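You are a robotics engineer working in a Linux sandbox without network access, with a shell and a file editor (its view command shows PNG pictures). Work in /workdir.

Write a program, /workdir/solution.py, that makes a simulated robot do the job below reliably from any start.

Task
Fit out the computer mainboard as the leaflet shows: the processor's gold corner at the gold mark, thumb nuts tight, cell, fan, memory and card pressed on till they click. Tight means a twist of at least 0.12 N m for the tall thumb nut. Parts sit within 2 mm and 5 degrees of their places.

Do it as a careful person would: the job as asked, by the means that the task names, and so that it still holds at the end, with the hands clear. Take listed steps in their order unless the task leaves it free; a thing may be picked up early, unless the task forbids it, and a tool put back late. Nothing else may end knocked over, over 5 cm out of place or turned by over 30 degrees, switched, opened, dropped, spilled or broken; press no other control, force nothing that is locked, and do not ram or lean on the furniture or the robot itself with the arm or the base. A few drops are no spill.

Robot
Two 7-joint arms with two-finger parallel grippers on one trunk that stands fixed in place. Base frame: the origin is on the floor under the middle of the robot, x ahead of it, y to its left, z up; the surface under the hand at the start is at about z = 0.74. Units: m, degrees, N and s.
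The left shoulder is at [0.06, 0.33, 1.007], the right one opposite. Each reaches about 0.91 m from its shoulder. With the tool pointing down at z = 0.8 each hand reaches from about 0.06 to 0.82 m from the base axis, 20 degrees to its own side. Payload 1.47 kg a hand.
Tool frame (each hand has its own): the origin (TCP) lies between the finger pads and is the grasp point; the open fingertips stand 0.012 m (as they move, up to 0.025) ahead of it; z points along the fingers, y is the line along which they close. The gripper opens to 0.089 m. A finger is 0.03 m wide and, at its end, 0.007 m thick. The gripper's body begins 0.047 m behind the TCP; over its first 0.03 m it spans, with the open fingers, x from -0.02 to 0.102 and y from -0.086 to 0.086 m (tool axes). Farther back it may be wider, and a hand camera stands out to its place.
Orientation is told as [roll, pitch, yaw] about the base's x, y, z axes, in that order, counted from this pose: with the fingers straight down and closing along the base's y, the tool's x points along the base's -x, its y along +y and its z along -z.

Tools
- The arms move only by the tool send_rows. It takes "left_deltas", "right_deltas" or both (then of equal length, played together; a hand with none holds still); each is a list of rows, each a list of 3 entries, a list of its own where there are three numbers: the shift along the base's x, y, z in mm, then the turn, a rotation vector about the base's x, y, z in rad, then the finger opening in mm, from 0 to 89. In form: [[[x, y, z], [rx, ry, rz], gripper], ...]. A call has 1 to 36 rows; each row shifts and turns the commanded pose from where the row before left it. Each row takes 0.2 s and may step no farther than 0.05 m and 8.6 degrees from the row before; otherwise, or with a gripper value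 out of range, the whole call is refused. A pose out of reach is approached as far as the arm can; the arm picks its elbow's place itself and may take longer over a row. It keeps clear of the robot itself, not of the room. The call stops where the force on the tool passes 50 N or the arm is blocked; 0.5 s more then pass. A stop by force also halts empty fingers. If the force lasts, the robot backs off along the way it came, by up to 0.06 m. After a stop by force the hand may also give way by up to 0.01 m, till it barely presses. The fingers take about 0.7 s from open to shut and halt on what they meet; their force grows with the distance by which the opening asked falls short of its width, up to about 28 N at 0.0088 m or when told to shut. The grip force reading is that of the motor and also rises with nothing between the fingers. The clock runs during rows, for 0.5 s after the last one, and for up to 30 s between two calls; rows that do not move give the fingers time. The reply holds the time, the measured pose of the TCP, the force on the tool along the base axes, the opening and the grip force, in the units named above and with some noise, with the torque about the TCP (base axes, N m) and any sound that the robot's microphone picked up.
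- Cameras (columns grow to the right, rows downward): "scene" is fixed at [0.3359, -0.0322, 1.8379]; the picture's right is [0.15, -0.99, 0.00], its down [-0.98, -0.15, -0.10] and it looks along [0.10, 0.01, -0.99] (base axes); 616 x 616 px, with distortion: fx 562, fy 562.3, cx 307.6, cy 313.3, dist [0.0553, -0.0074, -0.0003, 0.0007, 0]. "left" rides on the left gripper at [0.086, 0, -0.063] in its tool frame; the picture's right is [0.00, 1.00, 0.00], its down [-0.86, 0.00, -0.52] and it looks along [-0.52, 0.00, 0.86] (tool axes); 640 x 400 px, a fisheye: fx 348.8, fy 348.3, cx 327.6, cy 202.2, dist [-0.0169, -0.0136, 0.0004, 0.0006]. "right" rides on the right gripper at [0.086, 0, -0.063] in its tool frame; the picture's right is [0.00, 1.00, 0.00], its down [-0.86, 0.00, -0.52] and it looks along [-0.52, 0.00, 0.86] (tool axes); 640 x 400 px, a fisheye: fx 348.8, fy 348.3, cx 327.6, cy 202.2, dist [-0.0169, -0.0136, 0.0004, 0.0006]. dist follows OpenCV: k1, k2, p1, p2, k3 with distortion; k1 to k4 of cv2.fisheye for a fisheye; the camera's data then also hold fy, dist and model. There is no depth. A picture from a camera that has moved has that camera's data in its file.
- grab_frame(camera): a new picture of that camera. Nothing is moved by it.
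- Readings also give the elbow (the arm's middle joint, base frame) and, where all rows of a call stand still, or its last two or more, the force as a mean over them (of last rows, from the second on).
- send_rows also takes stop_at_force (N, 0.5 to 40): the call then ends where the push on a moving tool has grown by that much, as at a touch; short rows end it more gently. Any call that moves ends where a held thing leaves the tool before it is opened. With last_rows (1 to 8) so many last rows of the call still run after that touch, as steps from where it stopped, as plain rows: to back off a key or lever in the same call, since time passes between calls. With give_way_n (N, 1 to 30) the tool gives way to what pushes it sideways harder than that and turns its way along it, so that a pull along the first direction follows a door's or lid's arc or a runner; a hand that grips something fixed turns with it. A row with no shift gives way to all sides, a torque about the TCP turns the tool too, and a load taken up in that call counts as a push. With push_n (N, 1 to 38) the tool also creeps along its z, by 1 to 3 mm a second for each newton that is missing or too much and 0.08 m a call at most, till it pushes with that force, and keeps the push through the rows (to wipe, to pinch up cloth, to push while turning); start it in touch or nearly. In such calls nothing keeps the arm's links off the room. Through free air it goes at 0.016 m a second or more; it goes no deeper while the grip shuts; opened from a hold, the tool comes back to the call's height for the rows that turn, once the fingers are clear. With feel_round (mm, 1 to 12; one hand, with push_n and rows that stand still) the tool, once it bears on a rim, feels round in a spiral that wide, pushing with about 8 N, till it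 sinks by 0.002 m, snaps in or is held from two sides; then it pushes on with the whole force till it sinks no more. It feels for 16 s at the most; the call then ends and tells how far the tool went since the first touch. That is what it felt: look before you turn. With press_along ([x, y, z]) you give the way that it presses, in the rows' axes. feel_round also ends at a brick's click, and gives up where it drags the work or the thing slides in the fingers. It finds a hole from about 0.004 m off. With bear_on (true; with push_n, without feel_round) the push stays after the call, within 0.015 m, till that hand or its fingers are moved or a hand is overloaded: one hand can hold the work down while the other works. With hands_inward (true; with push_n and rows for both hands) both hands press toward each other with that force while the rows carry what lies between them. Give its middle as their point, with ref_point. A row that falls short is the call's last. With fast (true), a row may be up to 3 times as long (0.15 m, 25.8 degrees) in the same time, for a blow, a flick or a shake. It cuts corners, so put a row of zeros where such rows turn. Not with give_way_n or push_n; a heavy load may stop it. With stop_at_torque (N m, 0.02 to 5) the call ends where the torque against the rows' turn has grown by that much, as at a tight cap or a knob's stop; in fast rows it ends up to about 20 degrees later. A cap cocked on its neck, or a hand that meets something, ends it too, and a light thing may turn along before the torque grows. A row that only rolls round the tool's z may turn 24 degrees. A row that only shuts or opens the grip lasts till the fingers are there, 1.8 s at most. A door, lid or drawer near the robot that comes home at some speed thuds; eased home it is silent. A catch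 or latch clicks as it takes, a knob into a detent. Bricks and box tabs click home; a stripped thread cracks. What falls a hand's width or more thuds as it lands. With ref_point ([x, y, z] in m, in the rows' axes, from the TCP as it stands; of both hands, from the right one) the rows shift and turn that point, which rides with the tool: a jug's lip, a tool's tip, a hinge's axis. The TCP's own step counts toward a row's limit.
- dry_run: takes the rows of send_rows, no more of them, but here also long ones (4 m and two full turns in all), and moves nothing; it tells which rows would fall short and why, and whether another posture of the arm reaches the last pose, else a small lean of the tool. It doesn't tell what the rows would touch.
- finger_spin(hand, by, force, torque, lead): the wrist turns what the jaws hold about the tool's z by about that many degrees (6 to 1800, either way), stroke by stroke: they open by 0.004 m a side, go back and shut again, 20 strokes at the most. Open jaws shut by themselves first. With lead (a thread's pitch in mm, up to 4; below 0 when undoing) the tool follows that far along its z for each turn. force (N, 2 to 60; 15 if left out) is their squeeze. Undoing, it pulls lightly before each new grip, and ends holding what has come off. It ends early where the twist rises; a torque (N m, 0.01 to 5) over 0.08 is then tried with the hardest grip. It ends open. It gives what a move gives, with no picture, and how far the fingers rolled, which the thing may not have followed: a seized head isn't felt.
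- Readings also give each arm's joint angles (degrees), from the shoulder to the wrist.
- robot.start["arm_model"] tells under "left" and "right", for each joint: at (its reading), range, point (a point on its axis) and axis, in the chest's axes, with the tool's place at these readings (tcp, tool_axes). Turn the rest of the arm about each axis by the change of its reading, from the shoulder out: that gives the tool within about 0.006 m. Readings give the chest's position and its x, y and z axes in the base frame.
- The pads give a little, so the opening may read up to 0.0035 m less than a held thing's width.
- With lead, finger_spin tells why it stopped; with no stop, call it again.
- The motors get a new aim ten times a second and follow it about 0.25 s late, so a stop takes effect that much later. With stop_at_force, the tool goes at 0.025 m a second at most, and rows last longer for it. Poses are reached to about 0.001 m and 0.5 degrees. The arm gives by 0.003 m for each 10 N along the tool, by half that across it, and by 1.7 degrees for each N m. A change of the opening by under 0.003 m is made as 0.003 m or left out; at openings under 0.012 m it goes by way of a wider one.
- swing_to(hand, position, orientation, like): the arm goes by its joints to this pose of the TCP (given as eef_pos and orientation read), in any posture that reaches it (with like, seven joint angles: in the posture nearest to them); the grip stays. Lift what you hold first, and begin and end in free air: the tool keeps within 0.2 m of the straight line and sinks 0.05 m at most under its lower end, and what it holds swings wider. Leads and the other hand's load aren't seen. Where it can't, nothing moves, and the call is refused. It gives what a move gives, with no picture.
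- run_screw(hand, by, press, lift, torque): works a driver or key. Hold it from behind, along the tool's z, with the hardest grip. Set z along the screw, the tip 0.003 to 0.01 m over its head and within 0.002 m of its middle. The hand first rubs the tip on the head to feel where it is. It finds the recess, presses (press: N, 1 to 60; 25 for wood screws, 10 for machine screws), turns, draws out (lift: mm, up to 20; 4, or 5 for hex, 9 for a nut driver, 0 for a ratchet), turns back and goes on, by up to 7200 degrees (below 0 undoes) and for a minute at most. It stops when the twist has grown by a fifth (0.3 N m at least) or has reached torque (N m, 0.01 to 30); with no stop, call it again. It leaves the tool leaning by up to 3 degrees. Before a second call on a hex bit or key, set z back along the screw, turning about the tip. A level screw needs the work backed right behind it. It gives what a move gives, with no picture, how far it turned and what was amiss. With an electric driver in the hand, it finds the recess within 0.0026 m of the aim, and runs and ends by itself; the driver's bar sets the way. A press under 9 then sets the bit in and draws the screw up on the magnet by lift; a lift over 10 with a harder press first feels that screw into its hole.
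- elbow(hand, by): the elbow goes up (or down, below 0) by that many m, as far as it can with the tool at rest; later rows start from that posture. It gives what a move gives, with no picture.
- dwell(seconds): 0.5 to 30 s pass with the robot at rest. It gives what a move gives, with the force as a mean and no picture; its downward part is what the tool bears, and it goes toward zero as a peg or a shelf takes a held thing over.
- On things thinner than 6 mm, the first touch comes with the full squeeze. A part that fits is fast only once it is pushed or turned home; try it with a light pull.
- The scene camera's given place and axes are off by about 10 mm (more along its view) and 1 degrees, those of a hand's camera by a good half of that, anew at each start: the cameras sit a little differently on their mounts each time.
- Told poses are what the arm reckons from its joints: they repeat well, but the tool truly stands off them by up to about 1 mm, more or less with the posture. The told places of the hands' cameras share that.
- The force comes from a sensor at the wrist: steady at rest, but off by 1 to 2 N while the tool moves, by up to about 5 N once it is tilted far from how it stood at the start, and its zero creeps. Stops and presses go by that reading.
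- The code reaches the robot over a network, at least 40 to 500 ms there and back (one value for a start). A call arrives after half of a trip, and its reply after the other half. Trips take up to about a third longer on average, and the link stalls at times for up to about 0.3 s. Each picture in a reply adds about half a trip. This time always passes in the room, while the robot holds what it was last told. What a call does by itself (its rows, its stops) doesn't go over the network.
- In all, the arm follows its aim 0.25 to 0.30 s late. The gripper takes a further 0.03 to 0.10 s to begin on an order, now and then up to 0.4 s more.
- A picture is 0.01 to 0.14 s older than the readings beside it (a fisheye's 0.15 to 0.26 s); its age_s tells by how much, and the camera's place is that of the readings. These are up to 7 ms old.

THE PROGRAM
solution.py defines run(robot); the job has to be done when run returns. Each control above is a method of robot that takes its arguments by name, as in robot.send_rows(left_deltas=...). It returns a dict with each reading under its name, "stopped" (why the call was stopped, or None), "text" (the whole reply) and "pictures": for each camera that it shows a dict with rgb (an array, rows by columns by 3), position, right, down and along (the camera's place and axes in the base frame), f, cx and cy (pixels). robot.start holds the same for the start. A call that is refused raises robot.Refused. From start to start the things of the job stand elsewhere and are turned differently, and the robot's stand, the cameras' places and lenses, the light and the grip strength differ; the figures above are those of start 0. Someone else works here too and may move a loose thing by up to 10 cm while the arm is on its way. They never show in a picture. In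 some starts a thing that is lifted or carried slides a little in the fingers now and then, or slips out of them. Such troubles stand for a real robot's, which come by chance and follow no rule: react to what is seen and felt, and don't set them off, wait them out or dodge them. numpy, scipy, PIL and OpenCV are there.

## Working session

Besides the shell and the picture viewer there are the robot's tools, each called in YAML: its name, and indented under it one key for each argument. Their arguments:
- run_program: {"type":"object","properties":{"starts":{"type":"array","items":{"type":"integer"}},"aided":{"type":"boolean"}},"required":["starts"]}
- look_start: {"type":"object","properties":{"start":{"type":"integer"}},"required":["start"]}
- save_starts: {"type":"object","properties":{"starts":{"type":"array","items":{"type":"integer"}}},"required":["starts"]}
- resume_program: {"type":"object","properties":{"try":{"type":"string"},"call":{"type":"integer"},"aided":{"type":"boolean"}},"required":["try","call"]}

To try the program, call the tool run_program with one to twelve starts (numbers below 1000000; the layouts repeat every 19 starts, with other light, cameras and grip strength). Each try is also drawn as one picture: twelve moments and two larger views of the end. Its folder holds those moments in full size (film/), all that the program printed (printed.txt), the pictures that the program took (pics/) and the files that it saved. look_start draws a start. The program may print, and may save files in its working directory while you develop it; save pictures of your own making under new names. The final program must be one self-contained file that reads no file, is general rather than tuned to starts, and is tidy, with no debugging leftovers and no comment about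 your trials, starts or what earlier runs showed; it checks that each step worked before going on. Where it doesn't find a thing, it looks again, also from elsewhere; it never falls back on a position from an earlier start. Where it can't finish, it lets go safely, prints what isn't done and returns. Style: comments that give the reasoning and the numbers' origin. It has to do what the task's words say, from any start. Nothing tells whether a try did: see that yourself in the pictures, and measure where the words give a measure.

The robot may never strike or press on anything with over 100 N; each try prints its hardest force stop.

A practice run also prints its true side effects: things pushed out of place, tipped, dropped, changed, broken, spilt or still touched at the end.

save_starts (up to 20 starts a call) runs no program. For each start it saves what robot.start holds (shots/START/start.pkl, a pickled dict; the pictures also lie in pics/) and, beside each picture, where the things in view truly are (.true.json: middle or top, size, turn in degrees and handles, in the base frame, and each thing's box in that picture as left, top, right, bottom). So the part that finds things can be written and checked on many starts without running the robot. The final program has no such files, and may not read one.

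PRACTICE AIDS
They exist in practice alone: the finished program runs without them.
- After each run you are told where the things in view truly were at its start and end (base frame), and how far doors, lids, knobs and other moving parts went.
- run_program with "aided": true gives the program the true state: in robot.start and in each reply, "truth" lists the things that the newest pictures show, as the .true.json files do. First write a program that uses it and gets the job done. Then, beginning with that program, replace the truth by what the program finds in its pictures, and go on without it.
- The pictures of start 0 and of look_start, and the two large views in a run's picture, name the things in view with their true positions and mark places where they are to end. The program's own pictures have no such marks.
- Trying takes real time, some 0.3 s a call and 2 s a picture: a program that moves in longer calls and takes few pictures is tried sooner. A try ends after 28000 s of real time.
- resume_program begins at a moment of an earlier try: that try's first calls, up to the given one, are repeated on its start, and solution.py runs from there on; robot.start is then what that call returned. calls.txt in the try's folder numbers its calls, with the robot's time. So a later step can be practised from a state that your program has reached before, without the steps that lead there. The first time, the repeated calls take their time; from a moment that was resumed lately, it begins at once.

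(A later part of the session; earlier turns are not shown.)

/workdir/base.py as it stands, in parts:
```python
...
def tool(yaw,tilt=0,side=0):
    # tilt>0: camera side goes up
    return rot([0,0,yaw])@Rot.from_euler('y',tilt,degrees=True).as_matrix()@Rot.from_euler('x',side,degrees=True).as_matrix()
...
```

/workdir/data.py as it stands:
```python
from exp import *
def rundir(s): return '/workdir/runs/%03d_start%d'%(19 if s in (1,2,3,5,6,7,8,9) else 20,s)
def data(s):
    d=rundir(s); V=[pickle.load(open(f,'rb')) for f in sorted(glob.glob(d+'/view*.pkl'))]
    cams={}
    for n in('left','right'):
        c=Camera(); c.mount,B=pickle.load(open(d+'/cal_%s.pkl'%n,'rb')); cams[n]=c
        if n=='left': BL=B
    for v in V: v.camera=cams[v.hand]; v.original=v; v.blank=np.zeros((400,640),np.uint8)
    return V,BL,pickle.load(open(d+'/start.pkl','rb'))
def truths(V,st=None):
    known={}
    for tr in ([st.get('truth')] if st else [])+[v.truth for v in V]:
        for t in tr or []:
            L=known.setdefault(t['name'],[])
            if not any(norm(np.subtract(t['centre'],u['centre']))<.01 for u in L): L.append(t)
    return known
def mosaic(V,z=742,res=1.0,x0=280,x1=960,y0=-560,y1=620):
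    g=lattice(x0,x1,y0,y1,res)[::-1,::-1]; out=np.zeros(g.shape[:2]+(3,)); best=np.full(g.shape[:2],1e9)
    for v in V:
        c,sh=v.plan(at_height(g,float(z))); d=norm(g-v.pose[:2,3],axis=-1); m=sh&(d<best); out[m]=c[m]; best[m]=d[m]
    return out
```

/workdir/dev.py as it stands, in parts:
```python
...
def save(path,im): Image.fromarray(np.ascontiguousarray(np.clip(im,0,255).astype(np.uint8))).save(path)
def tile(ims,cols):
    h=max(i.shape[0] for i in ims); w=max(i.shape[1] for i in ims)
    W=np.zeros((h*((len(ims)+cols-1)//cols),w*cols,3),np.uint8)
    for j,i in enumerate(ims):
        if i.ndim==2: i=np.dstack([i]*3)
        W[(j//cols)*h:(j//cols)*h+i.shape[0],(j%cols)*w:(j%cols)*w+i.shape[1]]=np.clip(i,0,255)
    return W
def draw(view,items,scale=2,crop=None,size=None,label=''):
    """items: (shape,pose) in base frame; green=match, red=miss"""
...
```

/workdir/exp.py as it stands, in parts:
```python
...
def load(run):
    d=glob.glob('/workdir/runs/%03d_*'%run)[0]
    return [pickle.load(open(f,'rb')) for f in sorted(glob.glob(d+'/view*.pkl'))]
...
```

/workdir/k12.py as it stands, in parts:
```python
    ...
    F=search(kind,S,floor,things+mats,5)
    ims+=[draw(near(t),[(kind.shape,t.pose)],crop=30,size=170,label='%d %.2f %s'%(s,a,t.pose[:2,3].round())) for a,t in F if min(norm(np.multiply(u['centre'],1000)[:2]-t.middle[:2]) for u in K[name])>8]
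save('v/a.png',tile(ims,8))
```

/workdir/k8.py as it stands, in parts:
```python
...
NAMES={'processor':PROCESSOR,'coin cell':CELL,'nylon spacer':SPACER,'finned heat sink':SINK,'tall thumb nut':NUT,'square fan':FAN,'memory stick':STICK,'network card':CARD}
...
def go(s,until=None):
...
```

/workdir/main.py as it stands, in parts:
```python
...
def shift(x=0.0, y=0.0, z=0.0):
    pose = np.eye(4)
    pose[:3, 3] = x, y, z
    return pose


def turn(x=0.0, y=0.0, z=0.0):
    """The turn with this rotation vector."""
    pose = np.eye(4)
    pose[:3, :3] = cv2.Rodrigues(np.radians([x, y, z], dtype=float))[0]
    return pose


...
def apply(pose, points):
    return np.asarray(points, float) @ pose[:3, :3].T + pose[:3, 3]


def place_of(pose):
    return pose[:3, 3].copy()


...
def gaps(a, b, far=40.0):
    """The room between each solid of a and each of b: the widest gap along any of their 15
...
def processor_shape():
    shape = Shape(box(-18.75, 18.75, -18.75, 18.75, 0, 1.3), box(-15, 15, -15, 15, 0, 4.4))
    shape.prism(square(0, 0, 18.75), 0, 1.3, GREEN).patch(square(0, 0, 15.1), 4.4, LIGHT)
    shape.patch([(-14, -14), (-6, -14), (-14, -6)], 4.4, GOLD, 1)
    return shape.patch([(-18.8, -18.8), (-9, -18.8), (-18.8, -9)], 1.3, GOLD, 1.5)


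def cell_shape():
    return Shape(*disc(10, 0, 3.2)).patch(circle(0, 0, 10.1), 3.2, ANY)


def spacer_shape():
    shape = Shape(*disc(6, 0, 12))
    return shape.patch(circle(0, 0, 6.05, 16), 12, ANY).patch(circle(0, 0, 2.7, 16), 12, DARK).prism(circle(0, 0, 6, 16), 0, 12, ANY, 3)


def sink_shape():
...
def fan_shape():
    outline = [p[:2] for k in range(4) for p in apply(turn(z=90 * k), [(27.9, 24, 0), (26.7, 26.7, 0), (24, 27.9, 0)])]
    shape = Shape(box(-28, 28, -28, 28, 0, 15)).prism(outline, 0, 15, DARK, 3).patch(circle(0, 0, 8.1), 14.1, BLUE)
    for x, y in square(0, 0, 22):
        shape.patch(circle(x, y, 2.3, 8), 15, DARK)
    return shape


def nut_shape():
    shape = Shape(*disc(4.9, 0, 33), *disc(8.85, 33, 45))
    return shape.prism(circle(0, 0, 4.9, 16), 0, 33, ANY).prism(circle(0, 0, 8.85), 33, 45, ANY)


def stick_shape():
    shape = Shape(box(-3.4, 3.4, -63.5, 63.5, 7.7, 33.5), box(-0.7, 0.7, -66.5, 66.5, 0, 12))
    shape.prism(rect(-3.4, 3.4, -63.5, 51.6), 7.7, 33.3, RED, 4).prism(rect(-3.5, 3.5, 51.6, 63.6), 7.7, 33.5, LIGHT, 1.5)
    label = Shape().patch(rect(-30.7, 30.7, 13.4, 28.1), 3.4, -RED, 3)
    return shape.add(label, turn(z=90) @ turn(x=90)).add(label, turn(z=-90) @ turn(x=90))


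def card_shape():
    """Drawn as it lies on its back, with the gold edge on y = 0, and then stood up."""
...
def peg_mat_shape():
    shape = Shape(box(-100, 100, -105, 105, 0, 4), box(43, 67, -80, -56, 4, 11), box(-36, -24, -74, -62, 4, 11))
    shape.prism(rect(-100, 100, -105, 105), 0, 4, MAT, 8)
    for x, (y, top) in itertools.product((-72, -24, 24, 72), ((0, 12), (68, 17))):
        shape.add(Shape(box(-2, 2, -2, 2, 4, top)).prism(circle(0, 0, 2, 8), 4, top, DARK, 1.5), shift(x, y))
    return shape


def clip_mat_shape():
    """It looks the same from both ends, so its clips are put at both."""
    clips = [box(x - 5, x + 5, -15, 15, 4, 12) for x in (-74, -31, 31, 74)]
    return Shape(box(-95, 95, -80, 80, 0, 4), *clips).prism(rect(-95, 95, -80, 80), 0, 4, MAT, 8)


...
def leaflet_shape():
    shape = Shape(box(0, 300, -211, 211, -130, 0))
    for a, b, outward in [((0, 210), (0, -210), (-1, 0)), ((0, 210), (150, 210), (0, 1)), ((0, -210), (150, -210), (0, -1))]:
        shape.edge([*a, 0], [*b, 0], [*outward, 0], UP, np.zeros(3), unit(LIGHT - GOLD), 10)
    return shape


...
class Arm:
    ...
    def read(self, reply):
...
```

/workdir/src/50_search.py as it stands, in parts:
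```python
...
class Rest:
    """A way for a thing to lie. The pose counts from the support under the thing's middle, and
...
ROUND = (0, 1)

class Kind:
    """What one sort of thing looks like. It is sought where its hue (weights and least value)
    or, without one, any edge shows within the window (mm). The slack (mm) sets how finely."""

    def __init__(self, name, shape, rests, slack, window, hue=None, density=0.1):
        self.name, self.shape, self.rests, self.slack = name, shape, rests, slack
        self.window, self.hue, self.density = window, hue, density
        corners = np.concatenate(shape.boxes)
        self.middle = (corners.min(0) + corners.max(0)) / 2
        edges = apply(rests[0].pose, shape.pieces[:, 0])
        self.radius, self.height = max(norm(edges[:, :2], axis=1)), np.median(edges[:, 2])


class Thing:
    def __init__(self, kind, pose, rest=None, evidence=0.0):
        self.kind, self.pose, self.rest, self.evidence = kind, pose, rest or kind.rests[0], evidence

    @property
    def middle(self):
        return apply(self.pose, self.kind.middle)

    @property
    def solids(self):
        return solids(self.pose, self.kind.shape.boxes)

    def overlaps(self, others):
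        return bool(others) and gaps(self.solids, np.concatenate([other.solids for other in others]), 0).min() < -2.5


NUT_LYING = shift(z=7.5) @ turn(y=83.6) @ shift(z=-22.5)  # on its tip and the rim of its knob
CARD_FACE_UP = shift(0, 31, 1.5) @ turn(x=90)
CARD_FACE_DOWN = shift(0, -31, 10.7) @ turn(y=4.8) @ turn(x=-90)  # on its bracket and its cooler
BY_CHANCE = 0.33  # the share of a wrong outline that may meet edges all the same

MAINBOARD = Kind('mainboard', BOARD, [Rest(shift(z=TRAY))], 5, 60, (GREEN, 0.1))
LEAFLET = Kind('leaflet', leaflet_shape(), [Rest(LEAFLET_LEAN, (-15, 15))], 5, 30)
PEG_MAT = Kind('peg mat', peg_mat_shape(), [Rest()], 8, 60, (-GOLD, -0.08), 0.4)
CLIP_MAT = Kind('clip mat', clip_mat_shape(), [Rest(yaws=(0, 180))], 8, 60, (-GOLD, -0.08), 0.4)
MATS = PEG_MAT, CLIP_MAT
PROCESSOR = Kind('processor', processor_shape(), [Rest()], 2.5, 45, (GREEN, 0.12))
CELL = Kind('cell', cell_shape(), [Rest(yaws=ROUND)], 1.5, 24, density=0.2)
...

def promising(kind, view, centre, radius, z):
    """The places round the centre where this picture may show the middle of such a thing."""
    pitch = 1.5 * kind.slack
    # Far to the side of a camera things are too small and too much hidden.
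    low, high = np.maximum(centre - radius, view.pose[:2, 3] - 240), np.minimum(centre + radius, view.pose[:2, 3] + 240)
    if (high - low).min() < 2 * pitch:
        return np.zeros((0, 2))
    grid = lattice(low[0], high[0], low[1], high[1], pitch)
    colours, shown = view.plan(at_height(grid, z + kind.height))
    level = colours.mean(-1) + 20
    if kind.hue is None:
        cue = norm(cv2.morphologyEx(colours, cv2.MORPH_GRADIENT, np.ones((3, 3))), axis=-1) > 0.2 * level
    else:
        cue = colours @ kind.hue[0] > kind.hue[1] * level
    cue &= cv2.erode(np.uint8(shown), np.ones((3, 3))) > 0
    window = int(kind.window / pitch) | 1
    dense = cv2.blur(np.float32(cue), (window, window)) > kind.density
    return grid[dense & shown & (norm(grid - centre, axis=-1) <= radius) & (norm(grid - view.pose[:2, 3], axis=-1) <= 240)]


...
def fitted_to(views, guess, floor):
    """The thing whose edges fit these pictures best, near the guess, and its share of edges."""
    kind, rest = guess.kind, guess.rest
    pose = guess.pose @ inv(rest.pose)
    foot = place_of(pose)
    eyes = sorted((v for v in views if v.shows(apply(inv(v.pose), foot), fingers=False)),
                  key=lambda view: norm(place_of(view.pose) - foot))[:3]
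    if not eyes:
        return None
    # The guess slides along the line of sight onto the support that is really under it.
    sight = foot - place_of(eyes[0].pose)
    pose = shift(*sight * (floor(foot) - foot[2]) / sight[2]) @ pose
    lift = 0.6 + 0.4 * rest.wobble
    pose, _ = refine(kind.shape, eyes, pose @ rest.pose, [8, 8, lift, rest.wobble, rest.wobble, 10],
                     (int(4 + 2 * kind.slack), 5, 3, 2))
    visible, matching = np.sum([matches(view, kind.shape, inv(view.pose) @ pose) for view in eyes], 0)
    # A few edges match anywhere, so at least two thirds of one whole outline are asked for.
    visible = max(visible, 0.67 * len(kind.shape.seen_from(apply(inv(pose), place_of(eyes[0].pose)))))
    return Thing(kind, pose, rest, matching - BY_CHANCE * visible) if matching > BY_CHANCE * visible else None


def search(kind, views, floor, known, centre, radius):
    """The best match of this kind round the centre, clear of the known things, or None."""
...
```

```bash
cd /workdir; for r in 008 011 016; do echo "== $r"; tail -n +3 runs/${r}_start0/solution.py; done | cut -c1-260; W=230 ./lg 11 1 30;  W=200 ./lg 11 | tail -8; W=200 ./lg 12 | tail -22
```

```text
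== 008
def run(robot):
    r,L,R,V=begin(robot,'/workdir/cal0.pkl'); L.jaws=0
    B=shift(629.2,20.7,756.8)@turn(z=-88.2)
    G=grasp(apply(B,[*HOLDER,5.9]),0,0); L.move(shift(z=2)@G)
    for f in (5,18,22,26,30):
        x=L.send(L.still(12),push_n=f); log('  top',L.pose[2,3]-tip_z(0)-756.8)
        if 'click' in x['text']: break
    L.move(shift(z=40)@L.pose); B,v=board(L,B); truth(r,'coin cell')
    # processor
    P=shift(560,203,751.4)@turn(z=-90); S=SH['processor']
    L.jaws=34; G=grasp(apply(P,[0,0,2]),0,30); travel(L,shift(z=25)@G)
    P,v=fit(L,S,P,[3,3,.5,.1,.1,3],'cpu'); G=grasp(apply(P,[0,0,0]),yaw_of(P)+90,30)
    L.move(shift(z=6)@G); L.move(G,stop_at_force=2,pace=.5); log('  tips',L.pose[2,3]-tip_z(34)-751.4); L.set_jaws(25); H=inv(L.pose)@P; H[1,3]=0
    L.move(shift(z=60)@L.pose); goal=shift(*SOCKET,3.1)
    if L.opening<28:
        L.jaws=48; G=grasp(apply(P,[0,0,-1]),0,37.5); L.move(shift(z=25)@G)
        P,v=fit(L,S,P,[3,3,.5,.1,.1,3],'cpu'); G=grasp(apply(P,[0,0,-1]),yaw_of(P)+90,37.5)
        L.move(G); L.set_jaws(32); H=inv(L.pose)@P; H[1,3]=0;  L.move(shift(z=60)@L.pose)
    L.move(shift(z=60)@B@goal@inv(H),shift(z=12)@B@goal@inv(H))
    B,v=board(L,B); H=inhand(L,S,H,v)
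    T=B@goal@inv(H); L.move(shift(z=5)@T); L.look('over'); L.move(shift(z=-1.5)@T,pace=.5,stop_at_force=3); log('  cpu at',ps(inv(B)@L.pose@H))
    L.look('set'); L.set_jaws(L.opening+6); L.move(shift(z=40)@L.pose); B,v=board(L,B); p,s=refine(S,[v],B@goal,[1,1,1,1,1,2]); log('  cpu is',ps(inv(B)@p),s); truth(r,'processor')
    # spacers
    S=SH['nylon spacer']
    for p,stud in zip(([718,228,744.4],[618,328,744.4],[388,355,740.4],[423,43,740.4]),STUDS):
        P=shift(*p); L.jaws=24; G=grasp(apply(P,[0,0,5]),0,12); travel(L,shift(z=25)@G,860)
        P,v=fit(L,S,P,[3,3,.3,0,0,0],'spacer'); G=grasp(apply(P,[0,0,5]),0,12)
        L.move(G); L.set_jaws(6); H=inv(L.pose)@P; H[1,3]=0
        L.move(shift(z=70)@L.pose); goal=shift(*stud,0)@turn(z=90)
        L.move(shift(z=60)@B@goal@inv(H),shift(z=32)@B@goal@inv(H))
        B,v=board(L,B); H=inhand(L,S,H,v,(1.5,.2,.5,0,0,0))
        T=B@goal@inv(H); L.move(shift(z=28)@T); log('  spacer at',ps(inv(B)@L.pose@H),stud); L.move(shift(z=20)@T,pace=1,stop_at_force=5); log('  spacer at',ps(inv(B)@L.pose@H))
        L.move(shift(z=4)@T,pace=3,stop_at_force=5); log('  spacer at',ps(inv(B)@L.pose@H))
        L.set_jaws(18); L.move(shift(z=45)@L.pose); B,v=board(L,B)
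    truth(r,'nylon spacer')
== 011
def run(robot):
    r,L,R,V=begin(robot,'/workdir/cal0.pkl')
    B=shift(629.2,20.9,756.8)@turn(z=-88.2)
    R.set_jaws(26)
    p=place_of(R.pose); p[2]+=3; log(R.chain.range)
    b=bearing(R,p); half=108
    R.move(at(p,b+half))
    z=p[2]
    for k in range(14):
        def roll(a,dz): return [[[0,0,dz/9],[0,0,np.radians(a)/9],R.jaws]]*9
        R.jaws=8; R.send(R.still(1))
        rep=R.send(roll(-2*half,-0.8*2*half/360)+R.still(1),stop_at_torque=0.1)
        if rep['stopped']: log(rep['text']); break
        R.jaws=26; z-=0.8*2*half/360
        R.send(R.still(1)+roll(2*half,0)+R.still(1))
        if k%3==0:
            R.look('spin'); log([t for t in r.truth if 'nut' in t['name']][0]); R.move(at([p[0],p[1],z],b+half))
    r.dwell(seconds=1)
    R.look('spin'); log([t for t in r.truth if 'nut' in t['name']][0])
== 016
def run(robot):
    r,L,R,V=begin(robot,'/workdir/cal0.pkl')
    B=shift(629.3,21,756.8)@turn(z=-88.1); R.jaws=32
    S=SH['network card']; P=pickle.load(open('/workdir/runs/015_start0/card.pkl','rb'))
    G=P@shift(-47.6,0.8+2,30.6)@turn(x=-90)@grasp([0,0,0],90,19.4); log(yaw_of(G))
    R.move(shift(z=30)@G); P,v=fit(R,S,P,[2,2,1,2,2,2],'card'); G=P@shift(-47.6,0.8+2,30.6)@turn(x=-90)@grasp([0,0,0],90,19.4)
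    R.move(G,stop_at_force=5); R.set_jaws(8); H=inv(R.pose)@P
    R.move(shift(z=90)@R.pose); v=R.look('held'); H=inhand(R,S,H,v,(1.5,1,1,2,2,1))
    giver=shift(430,-10,900)@hand(-90,-45); log(R.chain.solve(giver)); travel(R,giver,900)
    v=R.look('held'); H=inhand(R,S,H,v,(1.5,1,1,2,2,1)); C=R.pose@H
    g=grasp([8.3,3.85,35],180,9.3); T=C@g; log(L.chain.solve(T),T.round(2))
    L.jaws=26; L.swing(T@shift(z=-70)); L.move(T@shift(z=-25)); C2,v=fit(L,S,C,[2,2,2,1,1,1],'hand-over',(8,5,3,2)); R.look('giver')
    L.move(C@g,stop_at_force=5); L.look('at'); R.look('giver'); L.set_jaws(0); R.look('giver'); R.set_jaws(32); H=inv(L.pose)@C
    R.move(R.pose@shift(z=-40)); v=R.look('left'); v=L.look('taken'); H2=inhand(L,S,H,v,(1.5,1,.5,1,2,1)); log(ps(H))
    R.swing(at([450,-300,950],0))
    goal=shift(-22.5,CARD_SLOT,1)
    travel(L,shift(z=25)@B@goal@inv(H),900); B,v=board(L,B); H2=inhand(L,S,H,v,(1.5,1,.5,1,2,1))
    pickle.dump((B,H),open('state.pkl','wb'))
    R.jaws=80; R.swing(at([440,-60,880],-165,-20)); R.move(at([470,10,815],-170,-20)); R.look('side')
#1 R 3 [0 0 0] g26.0  -> [624.8,1.7,833.7] [0.3,-0.4,-149.9] F [0.6,0.0,-0.4] T [0.0,0.09,0.0] o26.4 0.1  
[[-175.  175.]
 [-116.  118.]
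 [-175.  175.]
 [  -3.  181.]
 [-175.  175.]
 [ -95.  178.]
 [-175.  175.]]
#2 R 16 [0. 0. 3.] 108deg g26.0  -> [625.0,1.4,836.6] [0.3,0.2,-41.4] F [0.1,-0.3,-0.6] T [0.05,0.02,0.0] o26.4 0.0  
#3 R 1 [0 0 0] g8.0  -> [624.7,1.0,836.6] [0.1,0.2,-41.5] F [-1.8,-1.6,0.1] T [-0.06,0.07,0.0] o18.0 22.0  
#4 R 10 [ 0.   0.  -0.5] 216deg g8.0 {'stop_at_torque': 0.1} -> [624.1,2.2,836.1] [0.4,0.3,102.3] F [-3.0,-0.7,0.3] T [0.02,0.02,0.01] o18.0 21.7  
#5 R 11 [0. 0. 0.] 216deg g26.0  -> [625.2,1.4,835.6] [0.2,0.1,-41.6] F [0.4,-0.2,-0.5] T [0.02,0.06,0.0] o25.5 0.0  
{'name': 'tall thumb nut','centre': [0.625,0.001,0.797],'size': [0.018,0.018,0.045],'yaw': -79.0,'tilt': 0,'foot_top_z': [0.775,0.82]}
#7 R 3 [-0.4  0.3  0.6] g26.0  -> [625.2,1.6,835.6] [0.2,0.1,-41.7] F [0.4,0.0,-0.6] T [0.01,0.07,0.0] o25.5 0.2  
#8 R 1 [0 0 0] g8.0  -> [624.8,1.1,835.6] [0.0,0.1,-41.7] F [-1.7,-1.9,-0.3] T [-0.02,0.1,0.0] o17.7 24.8  
#9 R 10 [ 0.   0.  -0.5] 216deg g8.0 {'stop_at_torque': 0.1} -> [624.4,1.9,835.2] [0.2,0.1,102.5] F [-3.1,-1.4,0.0] T [-0.05,0.09,0.0] o17.7 24.1  
#10 R 11 [0. 0. 0.] 216deg g26.0  -> [624.9,1.5,835.4] [0.2,0.3,-41.5] F [0.5,0.3,-0.4] T [-0.05,0.09,-0.01] o26.4 0.1  
#11 R 1 [0 0 0] g8.0  -> [624.2,1.5,835.8] [-0.2,-0.1,-41.6] F [-1.4,-0.6,0.6] T [-0.1,0.12,-0.01] o17.7 21.0  
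#12 R 10 [ 0.   0.  -0.5] 216deg g8.0 {'stop_at_torque': 0.1} -> [624.3,1.4,835.3] [-0.1,0.1,102.1] F [-3.2,-2.2,2.8] T [-0.02,0.02,0.01] o17.7 20.8  
#13 R 11 [0. 0. 0.] 216deg g26.0  -> [624.8,1.6,834.5] [0.0,-0.1,-41.4] F [0.5,0.1,-0.5] T [-0.01,0.08,-0.01] o26.4 0.0  
#14 R 1 [0 0 0] g8.0  -> [624.4,1.3,834.2] [-0.1,-0.1,-41.4] F [-0.6,-1.3,-0.1] T [-0.05,0.18,-0.01] o17.7 26.4  
#15 R 10 [ 0.   0.  -0.5] 216deg g8.0 {'stop_at_torque': 0.1} -> [624.6,1.5,833.6] [0.1,0.1,102.2] F [-1.6,-2.0,-0.2] T [-0.07,0.18,-0.01] o17.7 26.0  
#16 R 11 [0. 0. 0.] 216deg g26.0  -> [624.7,2.0,833.4] [0.0,0.0,-41.3] F [0.4,-0.1,-0.8] T [0.02,0.07,-0.02] o26.4 0.3  
{'name': 'tall thumb nut','centre': [0.625,0.001,0.796],'size': [0.018,0.018,0.045],'yaw': -7.0,'tilt': 0,'foot_top_z': [0.773,0.818]}
#18 R 3 [ 0.1 -0.3  1.4] g26.0  -> [624.9,2.1,834.2] [0.1,0.0,-41.9] F [0.0,0.1,-0.6] T [-0.01,0.01,-0.01] o26.4 0.1  
#19 R 1 [0 0 0] g8.0  -> [624.5,1.6,834.6] [-0.1,0.1,-41.9] F [-2.4,-1.0,-0.2] T [-0.07,0.09,-0.02] o18.0 27.2  
#20 R 10 [ 0.   0.  -0.5] 216deg g8.0 {'stop_at_torque': 0.1} -> [624.5,1.2,834.3] [-0.1,0.1,102.0] F [-2.3,-1.2,-0.4] T [-0.04,0.05,0.01] o18.0 26.8  
#21 R 11 [0. 0. 0.] 216deg g26.0  -> [624.9,1.8,834.4] [0.0,-0.1,-41.8] F [0.7,-0.1,-0.9] T [0.01,0.11,-0.01] o26.4 0.1  
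#22 R 1 [0 0 0] g8.0  -> [624.5,1.4,834.2] [-0.1,-0.1,-41.9] F [-1.2,-1.2,-0.3] T [-0.07,0.11,-0.01] o18.0 26.5  
#23 R 10 [ 0.   0.  -0.5] 216deg g8.0 {'stop_at_torque': 0.1} -> [624.3,1.8,833.6] [0.1,0.2,102.0] F [-3.0,-1.8,0.8] T [-0.03,0.1,0.0] o18.0 26.1  
right_joint angles: [16.9,45.8,19.9,75.3,-15.9,61.4,-83.9]
right_elbow: [0.289,-0.242,1.176]
right joints allow a turn about the tool's z of: [290.0,-100.0]
chest position: [0.0002,-0.0,1.0071]
chest axes: [[1.0,0.0,-0.0001],[0.0,1.0,0.0001],[0.0001,-0.0001,1.0]]
stopped in row 3 (right hand): the torque grew by the amount asked; the commanded pose is now the measured one
#43 R dwell  {'seconds': 1} -> [624.5,1.2,832.3] [0.2,0.2,-57.4] F [0.5,0.0,-0.5] T [-0.01,0.09,-0.01] o17.7 26.3  
{'name': 'tall thumb nut','centre': [0.625,0.001,0.793],'size': [0.018,0.018,0.045],'yaw': 133.0,'tilt': 0,'foot_top_z': [0.77,0.815]}
left_mean force: [-0.41,-0.02,-0.18]
left_wrist_torque: [0.0,-0.03,0.0]
left_opening: 0.024
left_finger_force: 0.0
left_joint angles: [2.0,-13.9,2.3,134.5,0.6,59.3,3.8]
left_elbow: [0.0399,0.3289,1.3041]
right_eef_pos: [0.6245,0.0007,0.8322]
right_orientation: [0.4,0.1,-61.3]
right_ft_force: [0.2,-0.1,-0.7]
right_mean force: [0.33,-0.1,-0.79]
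right_wrist_torque: [0.01,0.03,-0.01]
right_opening: 0.0264
right_finger_force: 0.0
right_joint angles: [17.2,45.6,19.3,75.5,-15.6,61.1,-80.1]
right_elbow: [0.2881,-0.2411,1.1769]
chest position: [0.0002,0.0001,1.0071]
chest axes: [[1.0,0.0,0.0],[0.0,1.0,0.0],[0.0,0.0,1.0]]
fingers rolled: 1.0
strokes: 2
stopped: the twist at the wrist rose to the torque asked for
  fit board [629.2  20.7 756.7] yaw -88.1 tilt 0.0 share 0.63 moved [0.1 0.  0. ]
{'name': 'tall thumb nut','centre': [0.625,0.001,0.793],'size': [0.018,0.018,0.045],'yaw': 107.0,'tilt': 0,'foot_top_z': [0.77,0.815]}
```

```bash
cd /workdir; grep -ho "\['[^]]*\]" runs/*/log.txt | sed 's/[0-9.]\+/N/g' | sort | uniq -c | sort -rn | head -20 | cut -c1-250; W=210 ./lg 12 1 24; W=210 ./lg 17 1 22; python - <<'E'
import pickle
st=pickle.load(open('/workdir/shots/0/start.pkl','rb')); print(st.keys()); print(st['text'][:1500] if 'text' in st else '')
E
```

```text
     82 ['hardest press of base, trunk or arm so far: N N']
      5 ['heard: snap']
      5 ['fingers rolled: N', 'strokes: N']
      4 ['the right forearm leant on something, up to N N']
      4 ['stopped in row N (left hand): FORCE']
      3 ['the right forearm leant on something, up to N N', 'stopped (right hand): the arm was blocked (forearm on something outside)']
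      3 ['stopped in row N (right hand): FORCE']
      2 ['the right forearm leant on something, up to N N', 'hardest press of base, trunk or arm so far: N N']
      2 ['the right forearm leant on something, up to N N', 'hardest press of base, trunk or arm so far: N N', 'stopped (right hand): the arm was blocked (forearm on something outside)']
      2 ['stopped in row N (right hand): the torque grew by the amount asked']
      1 ['fingers rolled: N', 'strokes: N', 'stopped: the twist at the wrist rose to the torque asked for']
  fit board [629.2  20.8 756.8] yaw -88.1 tilt 0.0 share 0.63 moved [-0.  -0.1 -0. ]
#2 R 3 [0 0 0] 2deg g8.0  -> [624.5,0.8,832.0] [0.2,0.2,-59.0] F [0.2,-0.1,-0.9] T [-0.01,0.05,0.03] o17.7 25.6  
#3 R 3 [0 0 0] 2deg g8.0  -> [624.5,0.8,832.0] [0.2,0.2,-61.0] F [0.3,0.0,-0.9] T [0.01,0.06,0.03] o17.7 25.4  
#4 R 3 [0 0 0] 2deg g8.0  -> [624.5,0.8,832.0] [0.2,0.2,-63.1] F [0.6,0.0,-0.5] T [0.0,0.12,0.04] o17.7 26.2  
{'name': 'tall thumb nut','centre': [0.625,0.001,0.793],'size': [0.018,0.018,0.045],'yaw': 129.0,'tilt': 0,'foot_top_z': [0.77,0.815]}
#6 R 3 [0 0 0] 2deg g8.0  -> [624.5,0.8,832.0] [0.2,0.2,-65.2] F [0.2,0.0,-0.3] T [0.01,0.06,0.04] o17.7 25.9  
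#7 R 3 [0 0 0] 2deg g8.0  -> [624.4,0.9,832.0] [0.2,0.2,-67.0] F [0.6,0.1,-0.9] T [-0.03,0.09,0.04] o17.7 26.2  
#8 R 3 [0 0 0] 2deg g8.0  -> [624.4,0.9,832.0] [0.2,0.2,-69.0] F [0.6,0.1,-1.1] T [-0.02,0.09,0.04] o17.7 25.5  
{'name': 'tall thumb nut','centre': [0.625,0.001,0.793],'size': [0.018,0.018,0.045],'yaw': 124.0,'tilt': 0,'foot_top_z': [0.77,0.815]}
#10 R 3 [0 0 0] 2deg g8.0  -> [624.4,1.0,832.0] [0.2,0.2,-71.1] F [0.5,0.0,-0.7] T [0.01,0.1,0.05] o17.7 25.9  
#11 R 3 [0 0 0] 2deg g8.0  -> [624.4,0.9,832.0] [0.2,0.2,-73.0] F [0.6,-0.1,-0.8] T [0.05,0.11,0.05] o17.1 26.4  
#12 R 3 [0 0 0] 2deg g8.0  -> [624.4,0.9,832.0] [0.2,0.2,-74.9] F [0.4,0.2,-1.0] T [-0.02,0.07,0.05] o17.1 25.5  
{'name': 'tall thumb nut','centre': [0.625,0.001,0.793],'size': [0.018,0.018,0.045],'yaw': 120.0,'tilt': 0,'foot_top_z': [0.77,0.815]}
#14 R 3 [0 0 0] 2deg g8.0  -> [624.3,1.0,832.0] [0.1,0.2,-77.0] F [0.5,0.4,-0.6] T [-0.06,0.09,0.08] o17.1 25.6  
#15 R 3 [0 0 0] 2deg g8.0  -> [624.3,1.1,832.0] [0.1,0.2,-79.0] F [0.4,-0.1,-0.5] T [0.03,0.06,0.07] o17.7 25.6  
#16 R 3 [0 0 0] 2deg g8.0  -> [624.3,1.1,832.0] [0.1,0.2,-81.0] F [0.6,0.3,-0.3] T [-0.03,0.08,0.08] o17.7 25.7  
{'name': 'tall thumb nut','centre': [0.625,0.001,0.793],'size': [0.018,0.018,0.045],'yaw': 116.0,'tilt': 0,'foot_top_z': [0.77,0.815]}
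  fit board [629.2  20.7 756.7] yaw -88.1 tilt 0.0 share 0.62 moved [ 0.  -0.1 -0.1]
#19 R 3 [0 0 0] g26.0  -> [624.3,1.1,832.0] [0.1,0.2,-81.0] F [0.5,0.1,-0.6] T [-0.02,0.07,0.0] o26.4 0.1  
#20 R 6 [0. 0. 0.] 30deg g26.0  -> [624.4,1.0,832.1] [0.5,0.1,-51.3] F [0.6,-0.5,-0.8] T [0.07,0.11,0.0] o26.4 0.0  
#21 R 3 [0 0 0] g8.0  -> [624.4,0.9,832.1] [0.5,0.1,-51.4] F [-0.1,-0.4,-1.0] T [0.02,0.07,-0.02] o17.7 21.4  
#22 R 12 [0 0 0] 36deg g8.0 {'stop_at_torque': 0.2} -> [624.5,0.8,832.1] [0.4,0.0,-55.0] F [0.3,-0.1,-0.6] T [0.0,0.09,-0.08] o17.7 21.3 ['stopped in row 3 (right hand): the torque grew by the amount asked'] 
clock: 543.6
left_eef_pos: [0.4503,0.2999,0.95]
#1 R 4 [ 5.4  0.5 10.8] 15deg g80.0  -> [474.8,10.3,826.0] [0.0,-35.0,10.0] F [0.6,-0.5,-0.9] T [0.05,0.0,0.04] o79.5 0.1  
#2 L 3 [ -0.4  -0.3 -11.5] g0.0  -> [554.5,33.5,830.7] [0.1,0.1,-88.2] F [-0.4,0.3,-0.7] T [-0.04,-0.06,-0.02] o8.7 28.1  
#3 L 3 [ 0.1 -0.4 -3. ] g0.0  -> [554.3,32.4,827.8] [0.7,-0.4,-88.2] F [-0.7,0.0,-0.8] T [0.0,-0.09,-0.01] o8.7 28.0  
#6 L 3 [ 0.   0.  -1.5] g0.0  -> [554.5,32.6,826.1] [0.7,-0.4,-88.2] F [-0.7,0.1,-0.8] T [-0.01,-0.09,-0.02] o8.7 27.9  
   at [-21.6 -77.7   9.4] yaw 0.0 tilt 0.6
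#7 L 3 [ 0.   0.  -1.5] g0.0  -> [554.4,32.7,824.8] [0.7,-0.3,-88.2] F [-0.4,0.1,-0.7] T [-0.02,-0.06,-0.02] o8.7 27.8  
   at [-21.8 -77.8   8.1] yaw 0.0 tilt 0.5
#8 L 3 [ 0.1  0.  -1.5] g0.0  -> [554.4,32.4,823.3] [0.7,-0.4,-88.2] F [-0.4,-0.1,-1.0] T [0.01,-0.06,-0.01] o8.7 27.4  
   at [-21.4 -77.8   6.6] yaw 0.0 tilt 0.6
#9 L 3 [ 0.1 -0.  -1.5] g0.0  -> [554.3,32.7,820.9] [0.7,-0.3,-88.2] F [-0.9,-0.1,-0.5] T [0.03,-0.08,-0.01] o8.7 28.1  
   at [-21.8 -77.9   4.2] yaw 0.0 tilt 0.5
#10 L 3 [-0.  -0.  -1.5] g0.0  -> [554.4,32.4,819.7] [0.7,-0.4,-88.1] F [-0.9,0.1,-0.8] T [-0.03,-0.08,-0.01] o8.7 28.0  
   at [-21.4 -77.8   3. ] yaw 0.1 tilt 0.6
#11 L 3 [-0.   0.  -1.5] g0.0  -> [554.4,32.5,819.0] [0.7,-0.2,-88.1] F [-1.0,-0.1,1.5] T [0.07,-0.03,0.01] o8.7 27.6  
   at [-21.7 -77.8   2.3] yaw 0.1 tilt 0.4
#12 L 3 [-0.3  0.1 -1.5] g0.0  -> [554.5,32.5,818.7] [0.6,-0.2,-88.1] F [-1.1,0.1,3.3] T [0.11,0.02,0.02] o8.7 28.0  
   at [-21.7 -77.8   2. ] yaw 0.1 tilt 0.4
#13 L 3 [-0.6  0.3 -3. ] g0.0  -> [554.2,31.9,817.4] [0.8,0.2,-88.2] F [1.1,-2.4,4.7] T [0.48,0.06,-0.01] o8.7 27.9 ['heard: snap'] 
   at [-21.6 -77.9   0.7] yaw 0.0 tilt 0.5
#14 L 4 [ 0.8 -1.   3.1] g0.0  -> [554.3,31.8,817.4] [0.7,0.2,-88.2] F [0.2,-2.1,2.0] T [0.33,-0.01,0.04] o8.7 27.8  
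#17 L 3 [0 0 0] g16.0  -> [554.3,31.8,817.4] [0.6,0.3,-88.1] F [-0.3,0.0,-0.3] T [0.01,-0.05,-0.02] o15.6 0.0  
#18 L 4 [ 0.  0. 50.] g16.0  -> [554.6,32.5,866.9] [0.7,-0.2,-88.1] F [-0.2,-0.2,-0.4] T [0.05,-0.03,-0.03] o15.9 0.0  
dict_keys(['stopped', 'text', 'clock', 'left_eef_pos', 'left_orientation', 'left_ft_force', 'left_wrist_torque', 'left_opening', 'left_finger_force', 'left_joint angles', 'left_elbow', 'right_eef_pos', 'right_orientation', 'right_ft_force', 'right_wrist_torque', 'right_opening', 'right_finger_force', 'right_joint angles', 'right_elbow', 'chest position', 'chest axes', 'pictures', 'arm_model'])
clock: 0.0
left_eef_pos: [0.4264, 0.1797, 1.0766]
left_orientation: [0.0, 0.0, 0.1]
left_ft_force: [0.0, 0.0, 0.0]
left_wrist_torque: [0.0, 0.0, 0.0]
left_opening: 0.0888
left_finger_force: 0.1
left_joint angles: [68.4, -21.3, -37.9, 115.1, -13.0, 82.2, -145.7]
left_elbow: [0.0649, 0.405, 1.295]
right_eef_pos: [0.5413, -0.2852, 0.9875]
right_orientation: [0.0, 0.0, 0.0]
right_ft_force: [0.0, 0.0, 0.0]
right_wrist_torque: [0.0, 0.0, 0.0]
right_opening: 0.0888
right_finger_force: 0.1
right_joint angles: [106.2, -31.3, -86.5, 109.6, -32.4, 75.1, -150.4]
right_elbow: [0.1521, -0.459, 1.2592]
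chest position: [0.0002, 0.0001, 1.0071]
chest axes: [[1.0, 0.0004, 0.0], [-0.0004, 1.0, 0.0], [0.0, 0.0, 1.0]]
```

```bash
cd /workdir; python - <<'E'
p='src/50_search.py'; s=open(p).read()
a=s.index("class Kind:"); b=s.index("def promising")
s=s[:a]+'''class Kind:
    """What one sort of thing looks like. It is sought where its hue (weights and least value)
    or, without one, any edge shows densely within the window (mm). The slack (mm) sets how
    finely. A turn by the symmetry about its z leaves it as it was; round things get 15 degrees."""

    def __init__(self, name, shape, rests, symmetry, slack, window, hue=None, density=0.1):
        self.name, self.shape, self.rests, self.slack = name, shape, rests, slack
        self.window, self.hue, self.density = window, hue, density
        self.turns = np.array([turn(z=angle) for angle in range(0, 360, symmetry)])
        corners = np.concatenate(shape.boxes)
        self.middle = (corners.min(0) + corners.max(0)) / 2
        edges = apply(rests[0].pose, shape.pieces[:, 0])
        self.radius, self.height = max(norm(edges[:, :2], axis=1)), np.median(edges[:, 2])

    def aligned(self, pose, like):
        """Of the poses that look the same as this one, the nearest to the other."""
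        return max(pose @ self.turns, key=lambda turned: np.sum(turned[:3, :3] * like[:3, :3]))


class Thing:
    def __init__(self, kind, pose, rest=None, counts=(0, 0)):
        self.kind, self.pose, self.rest = kind, pose, rest or kind.rests[0]
        visible, matching = counts
        self.share, self.evidence = matching / max(visible, 1), matching - BY_CHANCE * visible

    @property
    def middle(self):
        return apply(self.pose, self.kind.middle)

    @property
    def solids(self):
        return solids(self.pose, self.kind.shape.boxes)

    def overlaps(self, others):
        return bool(others) and gaps(self.solids, np.concatenate([other.solids for other in others]), 0).min() < -2.5


BY_CHANCE = 0.33  # the share of a wrong outline that may meet edges all the same
NUT_LYING = shift(z=7.5) @ turn(y=83.6) @ shift(z=-22.5)  # on its tip and the rim of its knob
CARD_FACE_UP = shift(0, 31, 1.5) @ turn(x=90)
CARD_FACE_DOWN = shift(0, -31, 10.7) @ turn(y=4.8) @ turn(x=-90)  # on its bracket and its cooler

MAINBOARD = Kind('mainboard', BOARD, [Rest(shift(z=TRAY))], 360, 5, 60, (GREEN, 0.1))
LEAFLET = Kind('leaflet', leaflet_shape(), [Rest(LEAFLET_LEAN, (-15, 15))], 360, 5, 30)
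PEG_MAT = Kind('peg mat', peg_mat_shape(), [Rest()], 360, 8, 60, (-GOLD, -0.08), 0.4)
CLIP_MAT = Kind('clip mat', clip_mat_shape(), [Rest(yaws=(0, 180))], 180, 8, 60, (-GOLD, -0.08), 0.4)
MATS = PEG_MAT, CLIP_MAT
PROCESSOR = Kind('processor', processor_shape(), [Rest()], 360, 2.5, 45, (GREEN, 0.12))
CELL = Kind('cell', cell_shape(), [Rest(yaws=ROUND)], 15, 1.5, 24, density=0.2)
SPACER = Kind('spacer', spacer_shape(), [Rest(yaws=ROUND)], 15, 1.3, 12, density=0.3)
SINK = Kind('heat sink', sink_shape(), [Rest(yaws=(0, 180))], 180, 3, 50, density=0.45)
NUT = Kind('thumb nut', nut_shape(), [Rest(NUT_LYING, wobble=6), Rest(yaws=ROUND, wobble=2)], 15, 2.3, 18, density=0.3)
FAN = Kind('fan', fan_shape(), [Rest(yaws=(0, 90))], 90, 3, 25, (BLUE, 0.25))
STICK = Kind('memory stick', stick_shape(), [Rest(wobble=3)], 360, 3, 25, (RED, 0.5))
CARD = Kind('card', card_shape(), [Rest(CARD_FACE_UP, wobble=5), Rest(CARD_FACE_DOWN, wobble=5)], 360, 3.5, 35, (BLUE, 0.25))


'''+s[b:]
s=s.replace("return Thing(kind, pose, rest, matching - BY_CHANCE * visible) if","return Thing(kind, pose, rest, (visible, matching)) if")
s=s.replace('''near the guess, and its share of edges."""''','''near the guess, or None."""''')
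open(p,'w').write(s)
E
cat > k15.py <<'E'
from k8 import *
import k8
k8.QUICK='1'
kinds=[NAMES[n] for n in NAMES if any(n.endswith(a) for a in sys.argv[1].split(','))]
ims=[]
for s in map(int,sys.argv[2:]):
    V,S,things,mats,floor,K=go(s,'nut'); o=[]
    for v in V:
        if NAMES.get(v.tag) in kinds:
            kind=NAMES[v.tag]; U=[np.multiply(u['centre'],1000) for u in v.truth if u['name']==v.tag]
            if not U: continue
            c=min(U,key=lambda c:norm(c-place_of(v.tool)))
            if norm(c[:2]-v.tool[:2,3])>70: continue
            known=[t for t in things+mats if not(t.kind is kind and norm(t.middle-c)<25)]
            t=search(kind,[v],floor,known,c+[3,-3,0],10); known2=known+([t] if t else [])
            f=search(kind,[v],floor,known2,c,130) if os.environ.get('F') else None
            o.append('%s %s'%(kind.name[-5:],'none' if not t else '%.2f %s'%(t.share,(t.middle-c).round().astype(int)))+(' F%.2f'%f.share if f and min(norm(f.middle-u) for u in U)>8 else ''))
            if t: ims.append(draw(v,[(kind.shape,t.pose)],crop=14,size=160,label='%d %.2f %s'%(s,t.share,(t.middle-c).round().astype(int))))
    print(s,'; '.join(o).replace('  ',' ').replace('[ ','['),flush=True)
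save('v/a.png',tile(ims[:77],11))
E
export OMP_NUM_THREADS=1; (F=1 python k15.py cell,spacer,processor $(seq 0 18) > /tmp/o1; cp v/a.png v/b.png) & python k15.py sink,fan,stick,card $(seq 0 18) >/tmp/o2; wait; cat /tmp/o1 /tmp/o2;  python k15.py nut $(seq 0 18)
```

```text
0 essor none; cell 0.76 [0 0 0] F0.46; pacer 1.00 [0 0 1] F0.40; pacer 0.97 [0 0 1] F0.43; pacer 0.92 [0 0 0]; pacer 0.95 [-1 0 0]
1 essor none; cell 0.89 [0 0 0] F0.40; pacer 0.89 [0 -1 0]; pacer 0.95 [1 0 0]; pacer 0.87 [0 -1 0] F0.44; pacer 0.94 [0 0 0]
2 essor none; cell none F0.42; pacer 0.91 [0 0 0]; pacer 0.97 [0 1 0] F0.43; pacer 0.95 [1 0 0]; pacer 0.89 [0 1 0] F0.37
3 essor none; cell 1.00 [-1 1 1] F0.40; pacer 0.91 [-1 1 0]; pacer 0.94 [-1 0 0]; pacer 0.96 [-1 1 0] F0.39; pacer 0.96 [-1 0 0]
4 essor none; cell 0.36 [5 3 1] F0.41; pacer 0.91 [-1 0 0]; pacer 1.00 [-1 0 1]; pacer 0.97 [0 1 1]; pacer 0.95 [-1 1 0]
5 essor none; cell 0.97 [-1 0 0] F0.48; pacer 0.92 [0 0 0]; pacer 1.00 [-1 1 0] F0.35; pacer 0.93 [0 0 0]; pacer 0.92 [-1 1 0]
6 essor none; cell 0.95 [-1 1 -1] F0.43; pacer 0.97 [0 1 0]; pacer 0.92 [0 0 0]; pacer 0.91 [0 1 0] F0.56; pacer 0.92 [0 0 0]
7 essor none; cell 0.86 [-1 1 1] F0.70; pacer 0.90 [0 1 0]; pacer 0.97 [-1 1 1] F0.35; pacer 0.93 [-1 1 0]; pacer 0.93 [0 1 0]
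8 essor none; cell 0.91 [0 1 0] F0.52; pacer 0.91 [0 0 0]; pacer 0.93 [0 0 0] F0.47; pacer 0.94 [0 0 0]; pacer 0.93 [0 1 0]
9 essor none; cell 1.00 [-1 0 0] F0.49; pacer 0.92 [0 0 0]; pacer 0.95 [0 0 0]; pacer 0.99 [0 0 0]; pacer 0.94 [0 0 0]
10 essor none; cell 0.98 [0 -1 -1] F0.44; pacer 1.00 [0 0 0] F0.45; pacer 0.96 [0 -1 0] F0.37; pacer 0.91 [1 0 0]; pacer 0.93 [0 -1 0] F0.37
11 essor none; cell 0.97 [0 0 0] F0.47; pacer 0.92 [0 0 0]; pacer 0.89 [0 0 0]; pacer 0.99 [0 0 0] F0.39; pacer 0.92 [-1 0 0] F0.37
12 essor none; cell 0.96 [0 0 0] F0.48; pacer 0.99 [0 0 0] F0.46; pacer 0.91 [0 1 0]; pacer 0.98 [0 0 0]; pacer 0.91 [0 0 0]
13 essor none; cell 0.66 [-1 0 1] F0.47; pacer 0.88 [0 0 0] F0.40; pacer 0.92 [-1 0 0]; pacer 0.94 [0 1 0]; pacer 0.89 [0 1 0] F0.38
14 essor none; cell 0.99 [0 0 0] F0.45; pacer 0.96 [0 0 0]; pacer 0.96 [0 0 0]; pacer 0.96 [0 1 0]; pacer 0.97 [0 0 0]
15 essor none; cell 0.89 [0 0 1] F0.48; pacer 0.92 [0 1 0] F0.38; pacer 0.91 [0 1 0]; pacer 0.89 [0 0 0]; pacer 0.90 [-1 1 0]
16 essor none; cell 0.84 [0 1 0] F0.46; pacer 0.94 [0 1 0]; pacer 0.99 [-1 1 1] F0.46; pacer 0.90 [-1 1 0]; pacer 0.99 [-1 1 1]
17 essor none; cell 0.97 [0 0 -1] F0.48; pacer 0.94 [0 -1 0]; pacer 0.96 [0 0 0]; pacer 0.96 [0 0 0]; pacer 0.98 [0 0 0] F0.37
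18 essor none; cell 0.80 [0 0 -1] F0.45; pacer 0.96 [0 0 0]; pacer 0.94 [0 0 0]; pacer 0.94 [0 0 0]; pacer 0.91 [0 0 0] F0.55
0  sink 0.84 [-1 0 2]; fan 0.98 [-1 -1 1]; stick 0.56 [-1 -1 0]; stick 0.67 [-1 0 0]; card 0.78 [-1 0 1]
1  sink 0.76 [0 0 1]; fan 1.00 [0 0 1]; stick 0.58 [-3 -1 0]; stick 0.89 [0 -1 -1]; card 0.80 [1 -1 0]
2  sink 0.80 [1 1 1]; fan 0.99 [1 1 1]; stick 0.66 [1 1 0]; stick 0.62 [0 1 0]; card 0.80 [0 1 1]
3  sink 0.85 [-1 0 2]; fan 0.99 [0 0 1]; stick 0.86 [0 0 1]; stick 0.78 [0 -1 0]; card none
4  sink 0.80 [0 1 1]; fan 0.99 [-1 0 1]; stick 0.66 [-1 1 0]; stick 0.62 [1 1 -1]; card 0.77 [1 1 0]
5  sink 0.79 [0 1 1]; fan 0.96 [0 0 1]; stick 0.68 [0 1 0]; stick 0.67 [0 1 0]; card 0.76 [0 1 1]
6  sink 0.65 [1 1 1]; fan 0.95 [1 0 1]; stick 0.68 [0 0 0]; stick 0.65 [0 0 0]; card 0.75 [1 0 0]
7  sink 0.79 [1 0 1]; fan 0.96 [0 1 1]; stick 0.63 [1 0 0]; stick 0.59 [2 0 1]; card 0.80 [1 0 1]
8  sink 0.79 [1 1 0]; fan 0.66 [1 1 1]; stick 0.79 [0 -2 0]; stick 0.79 [0 -1 0]; card 0.78 [0 1 -4]
9  sink 0.49 [-4 4 1]; fan 0.65 [0 5 1]; stick 0.68 [-1 5 1]; stick 0.65 [-1 5 1]; card 0.40 [-4 3 -4]
10  sink 0.82 [0 0 1]; fan 1.00 [0 -1 1]; stick 0.68 [1 -1 0]; stick 0.52 [1 -2 0]; card 0.76 [1 -1 1]
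11  sink 0.89 [1 0 1]; fan 0.98 [0 0 1]; stick 0.87 [0 -1 -1]; stick 0.89 [0 0 -1]; card none
12  sink 0.81 [0 0 1]; fan 1.00 [0 -1 1]; stick 0.62 [0 -1 0]; stick 0.57 [1 -1 0]; card 0.82 [0 -1 1]
13  sink 0.84 [-1 1 1]; fan 1.00 [1 1 1]; stick 0.69 [0 2 0]; stick 0.51 [1 1 0]; card none
14  sink 0.87 [1 0 1]; fan 1.00 [1 0 1]; stick 0.81 [0 -4 -1]; stick 0.81 [2 -3 -1]; card 0.79 [0 -1 0]
15  sink 0.84 [1 1 1]; fan 1.00 [0 0 1]; stick 0.91 [0 -2 -4]; stick 0.78 [-4 -1 -1]; card 0.80 [0 0 0]
16  sink 0.90 [-1 0 1]; fan 0.98 [-1 1 1]; stick 0.57 [-2 0 -1]; stick 0.83 [-1 0 0]; card 0.78 [-1 1 0]
17  sink 0.79 [1 0 0]; fan 0.96 [1 -1 1]; stick 0.65 [0 0 0]; stick 0.61 [1 0 0]; card 0.87 [0 -1 -1]
18  sink 0.89 [-1 0 1]; fan 0.95 [-1 -1 1]; stick 0.51 [0 -1 -1]; stick 0.85 [-1 -3 -1]; card 0.88 [-1 -1 0]
0 b nut 0.48 [1 1 2]; b nut 0.57 [-3 -2 -4]; b nut 0.61 [0 0 1]; b nut 0.46 [1 0 0]
1 b nut 0.65 [1 0 0]; b nut 0.80 [0 -1 -1]; b nut 0.64 [-1 -1 0]; b nut 0.73 [1 -1 0]
2 b nut 0.50 [0 1 0]; b nut 0.42 [0 -1 1]; b nut 0.45 [0 -2 -2]; b nut 0.76 [-3 1 -3]
3 b nut 0.78 [-3 0 0]; b nut 0.75 [-2 1 0]; b nut 0.61 [-3 4 1]; b nut 0.90 [0 0 4]
4 b nut 0.62 [-1 1 0]; b nut 0.39 [-1 1 1]; b nut 0.64 [-3 2 0]; b nut 0.81 [-1 0 -2]
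5 b nut 0.76 [0 1 -1]; b nut 0.70 [-4 2 -1]; b nut 0.74 [0 1 0]; b nut 0.77 [-1 0 -2]
6 b nut 0.55 [2 1 2]; b nut 0.83 [-1 1 -1]; b nut 0.65 [-2 -9 -3]; b nut 0.80 [-2 1 -1]
7 b nut 0.61 [-1 0 2]; b nut 0.76 [0 1 1]; b nut 0.64 [0 1 2]; b nut 0.73 [1 1 2]
8 b nut 0.55 [4 -1 -1]; b nut 0.78 [-2 0 -3]; b nut 0.64 [-4 1 -4]; b nut 0.91 [-1 0 -2]
9 b nut 0.73 [0 0 0]; b nut 0.47 [-4 -5 -2]; b nut none; b nut 0.69 [-2 0 -4]
10 b nut 0.72 [0 0 0]; b nut 0.80 [0 0 0]; b nut 0.72 [-2 0 -5]; b nut 0.80 [1 0 2]
11 b nut 0.84 [0 -1 0]; b nut none; b nut 0.34 [-4 1 -1]; b nut 0.92 [0 0 1]
12 b nut 0.62 [-3 1 1]; b nut 0.73 [-1 0 1]; b nut 0.88 [-1 1 0]; b nut 0.85 [0 1 0]
13 b nut 0.80 [-1 1 1]; b nut 0.81 [-1 0 0]; b nut 0.77 [0 1 0]; b nut 0.86 [0 0 1]
14 b nut 0.77 [-3 -2 -3]; b nut 0.39 [-1 -1 2]; b nut 0.81 [-1 1 -1]; b nut 0.67 [0 0 0]
15 b nut 0.76 [-2 1 0]; b nut 0.89 [-1 0 -1]; b nut 0.44 [2 1 2]; b nut 0.48 [3 1 2]
16 b nut 0.54 [-1 -5 0]; b nut 0.77 [-1 1 1]; b nut 0.79 [-1 1 0]; b nut 0.70 [-1 1 0]
17 b nut 0.77 [-3 -2 -2]; b nut 0.54 [0 -1 -1]; b nut 0.69 [-1 0 1]; b nut 0.76 [-2 -1 -2]
18 b nut 0.64 [0 1 -1]; b nut none; b nut none; b nut 0.77 [0 0 0]
```

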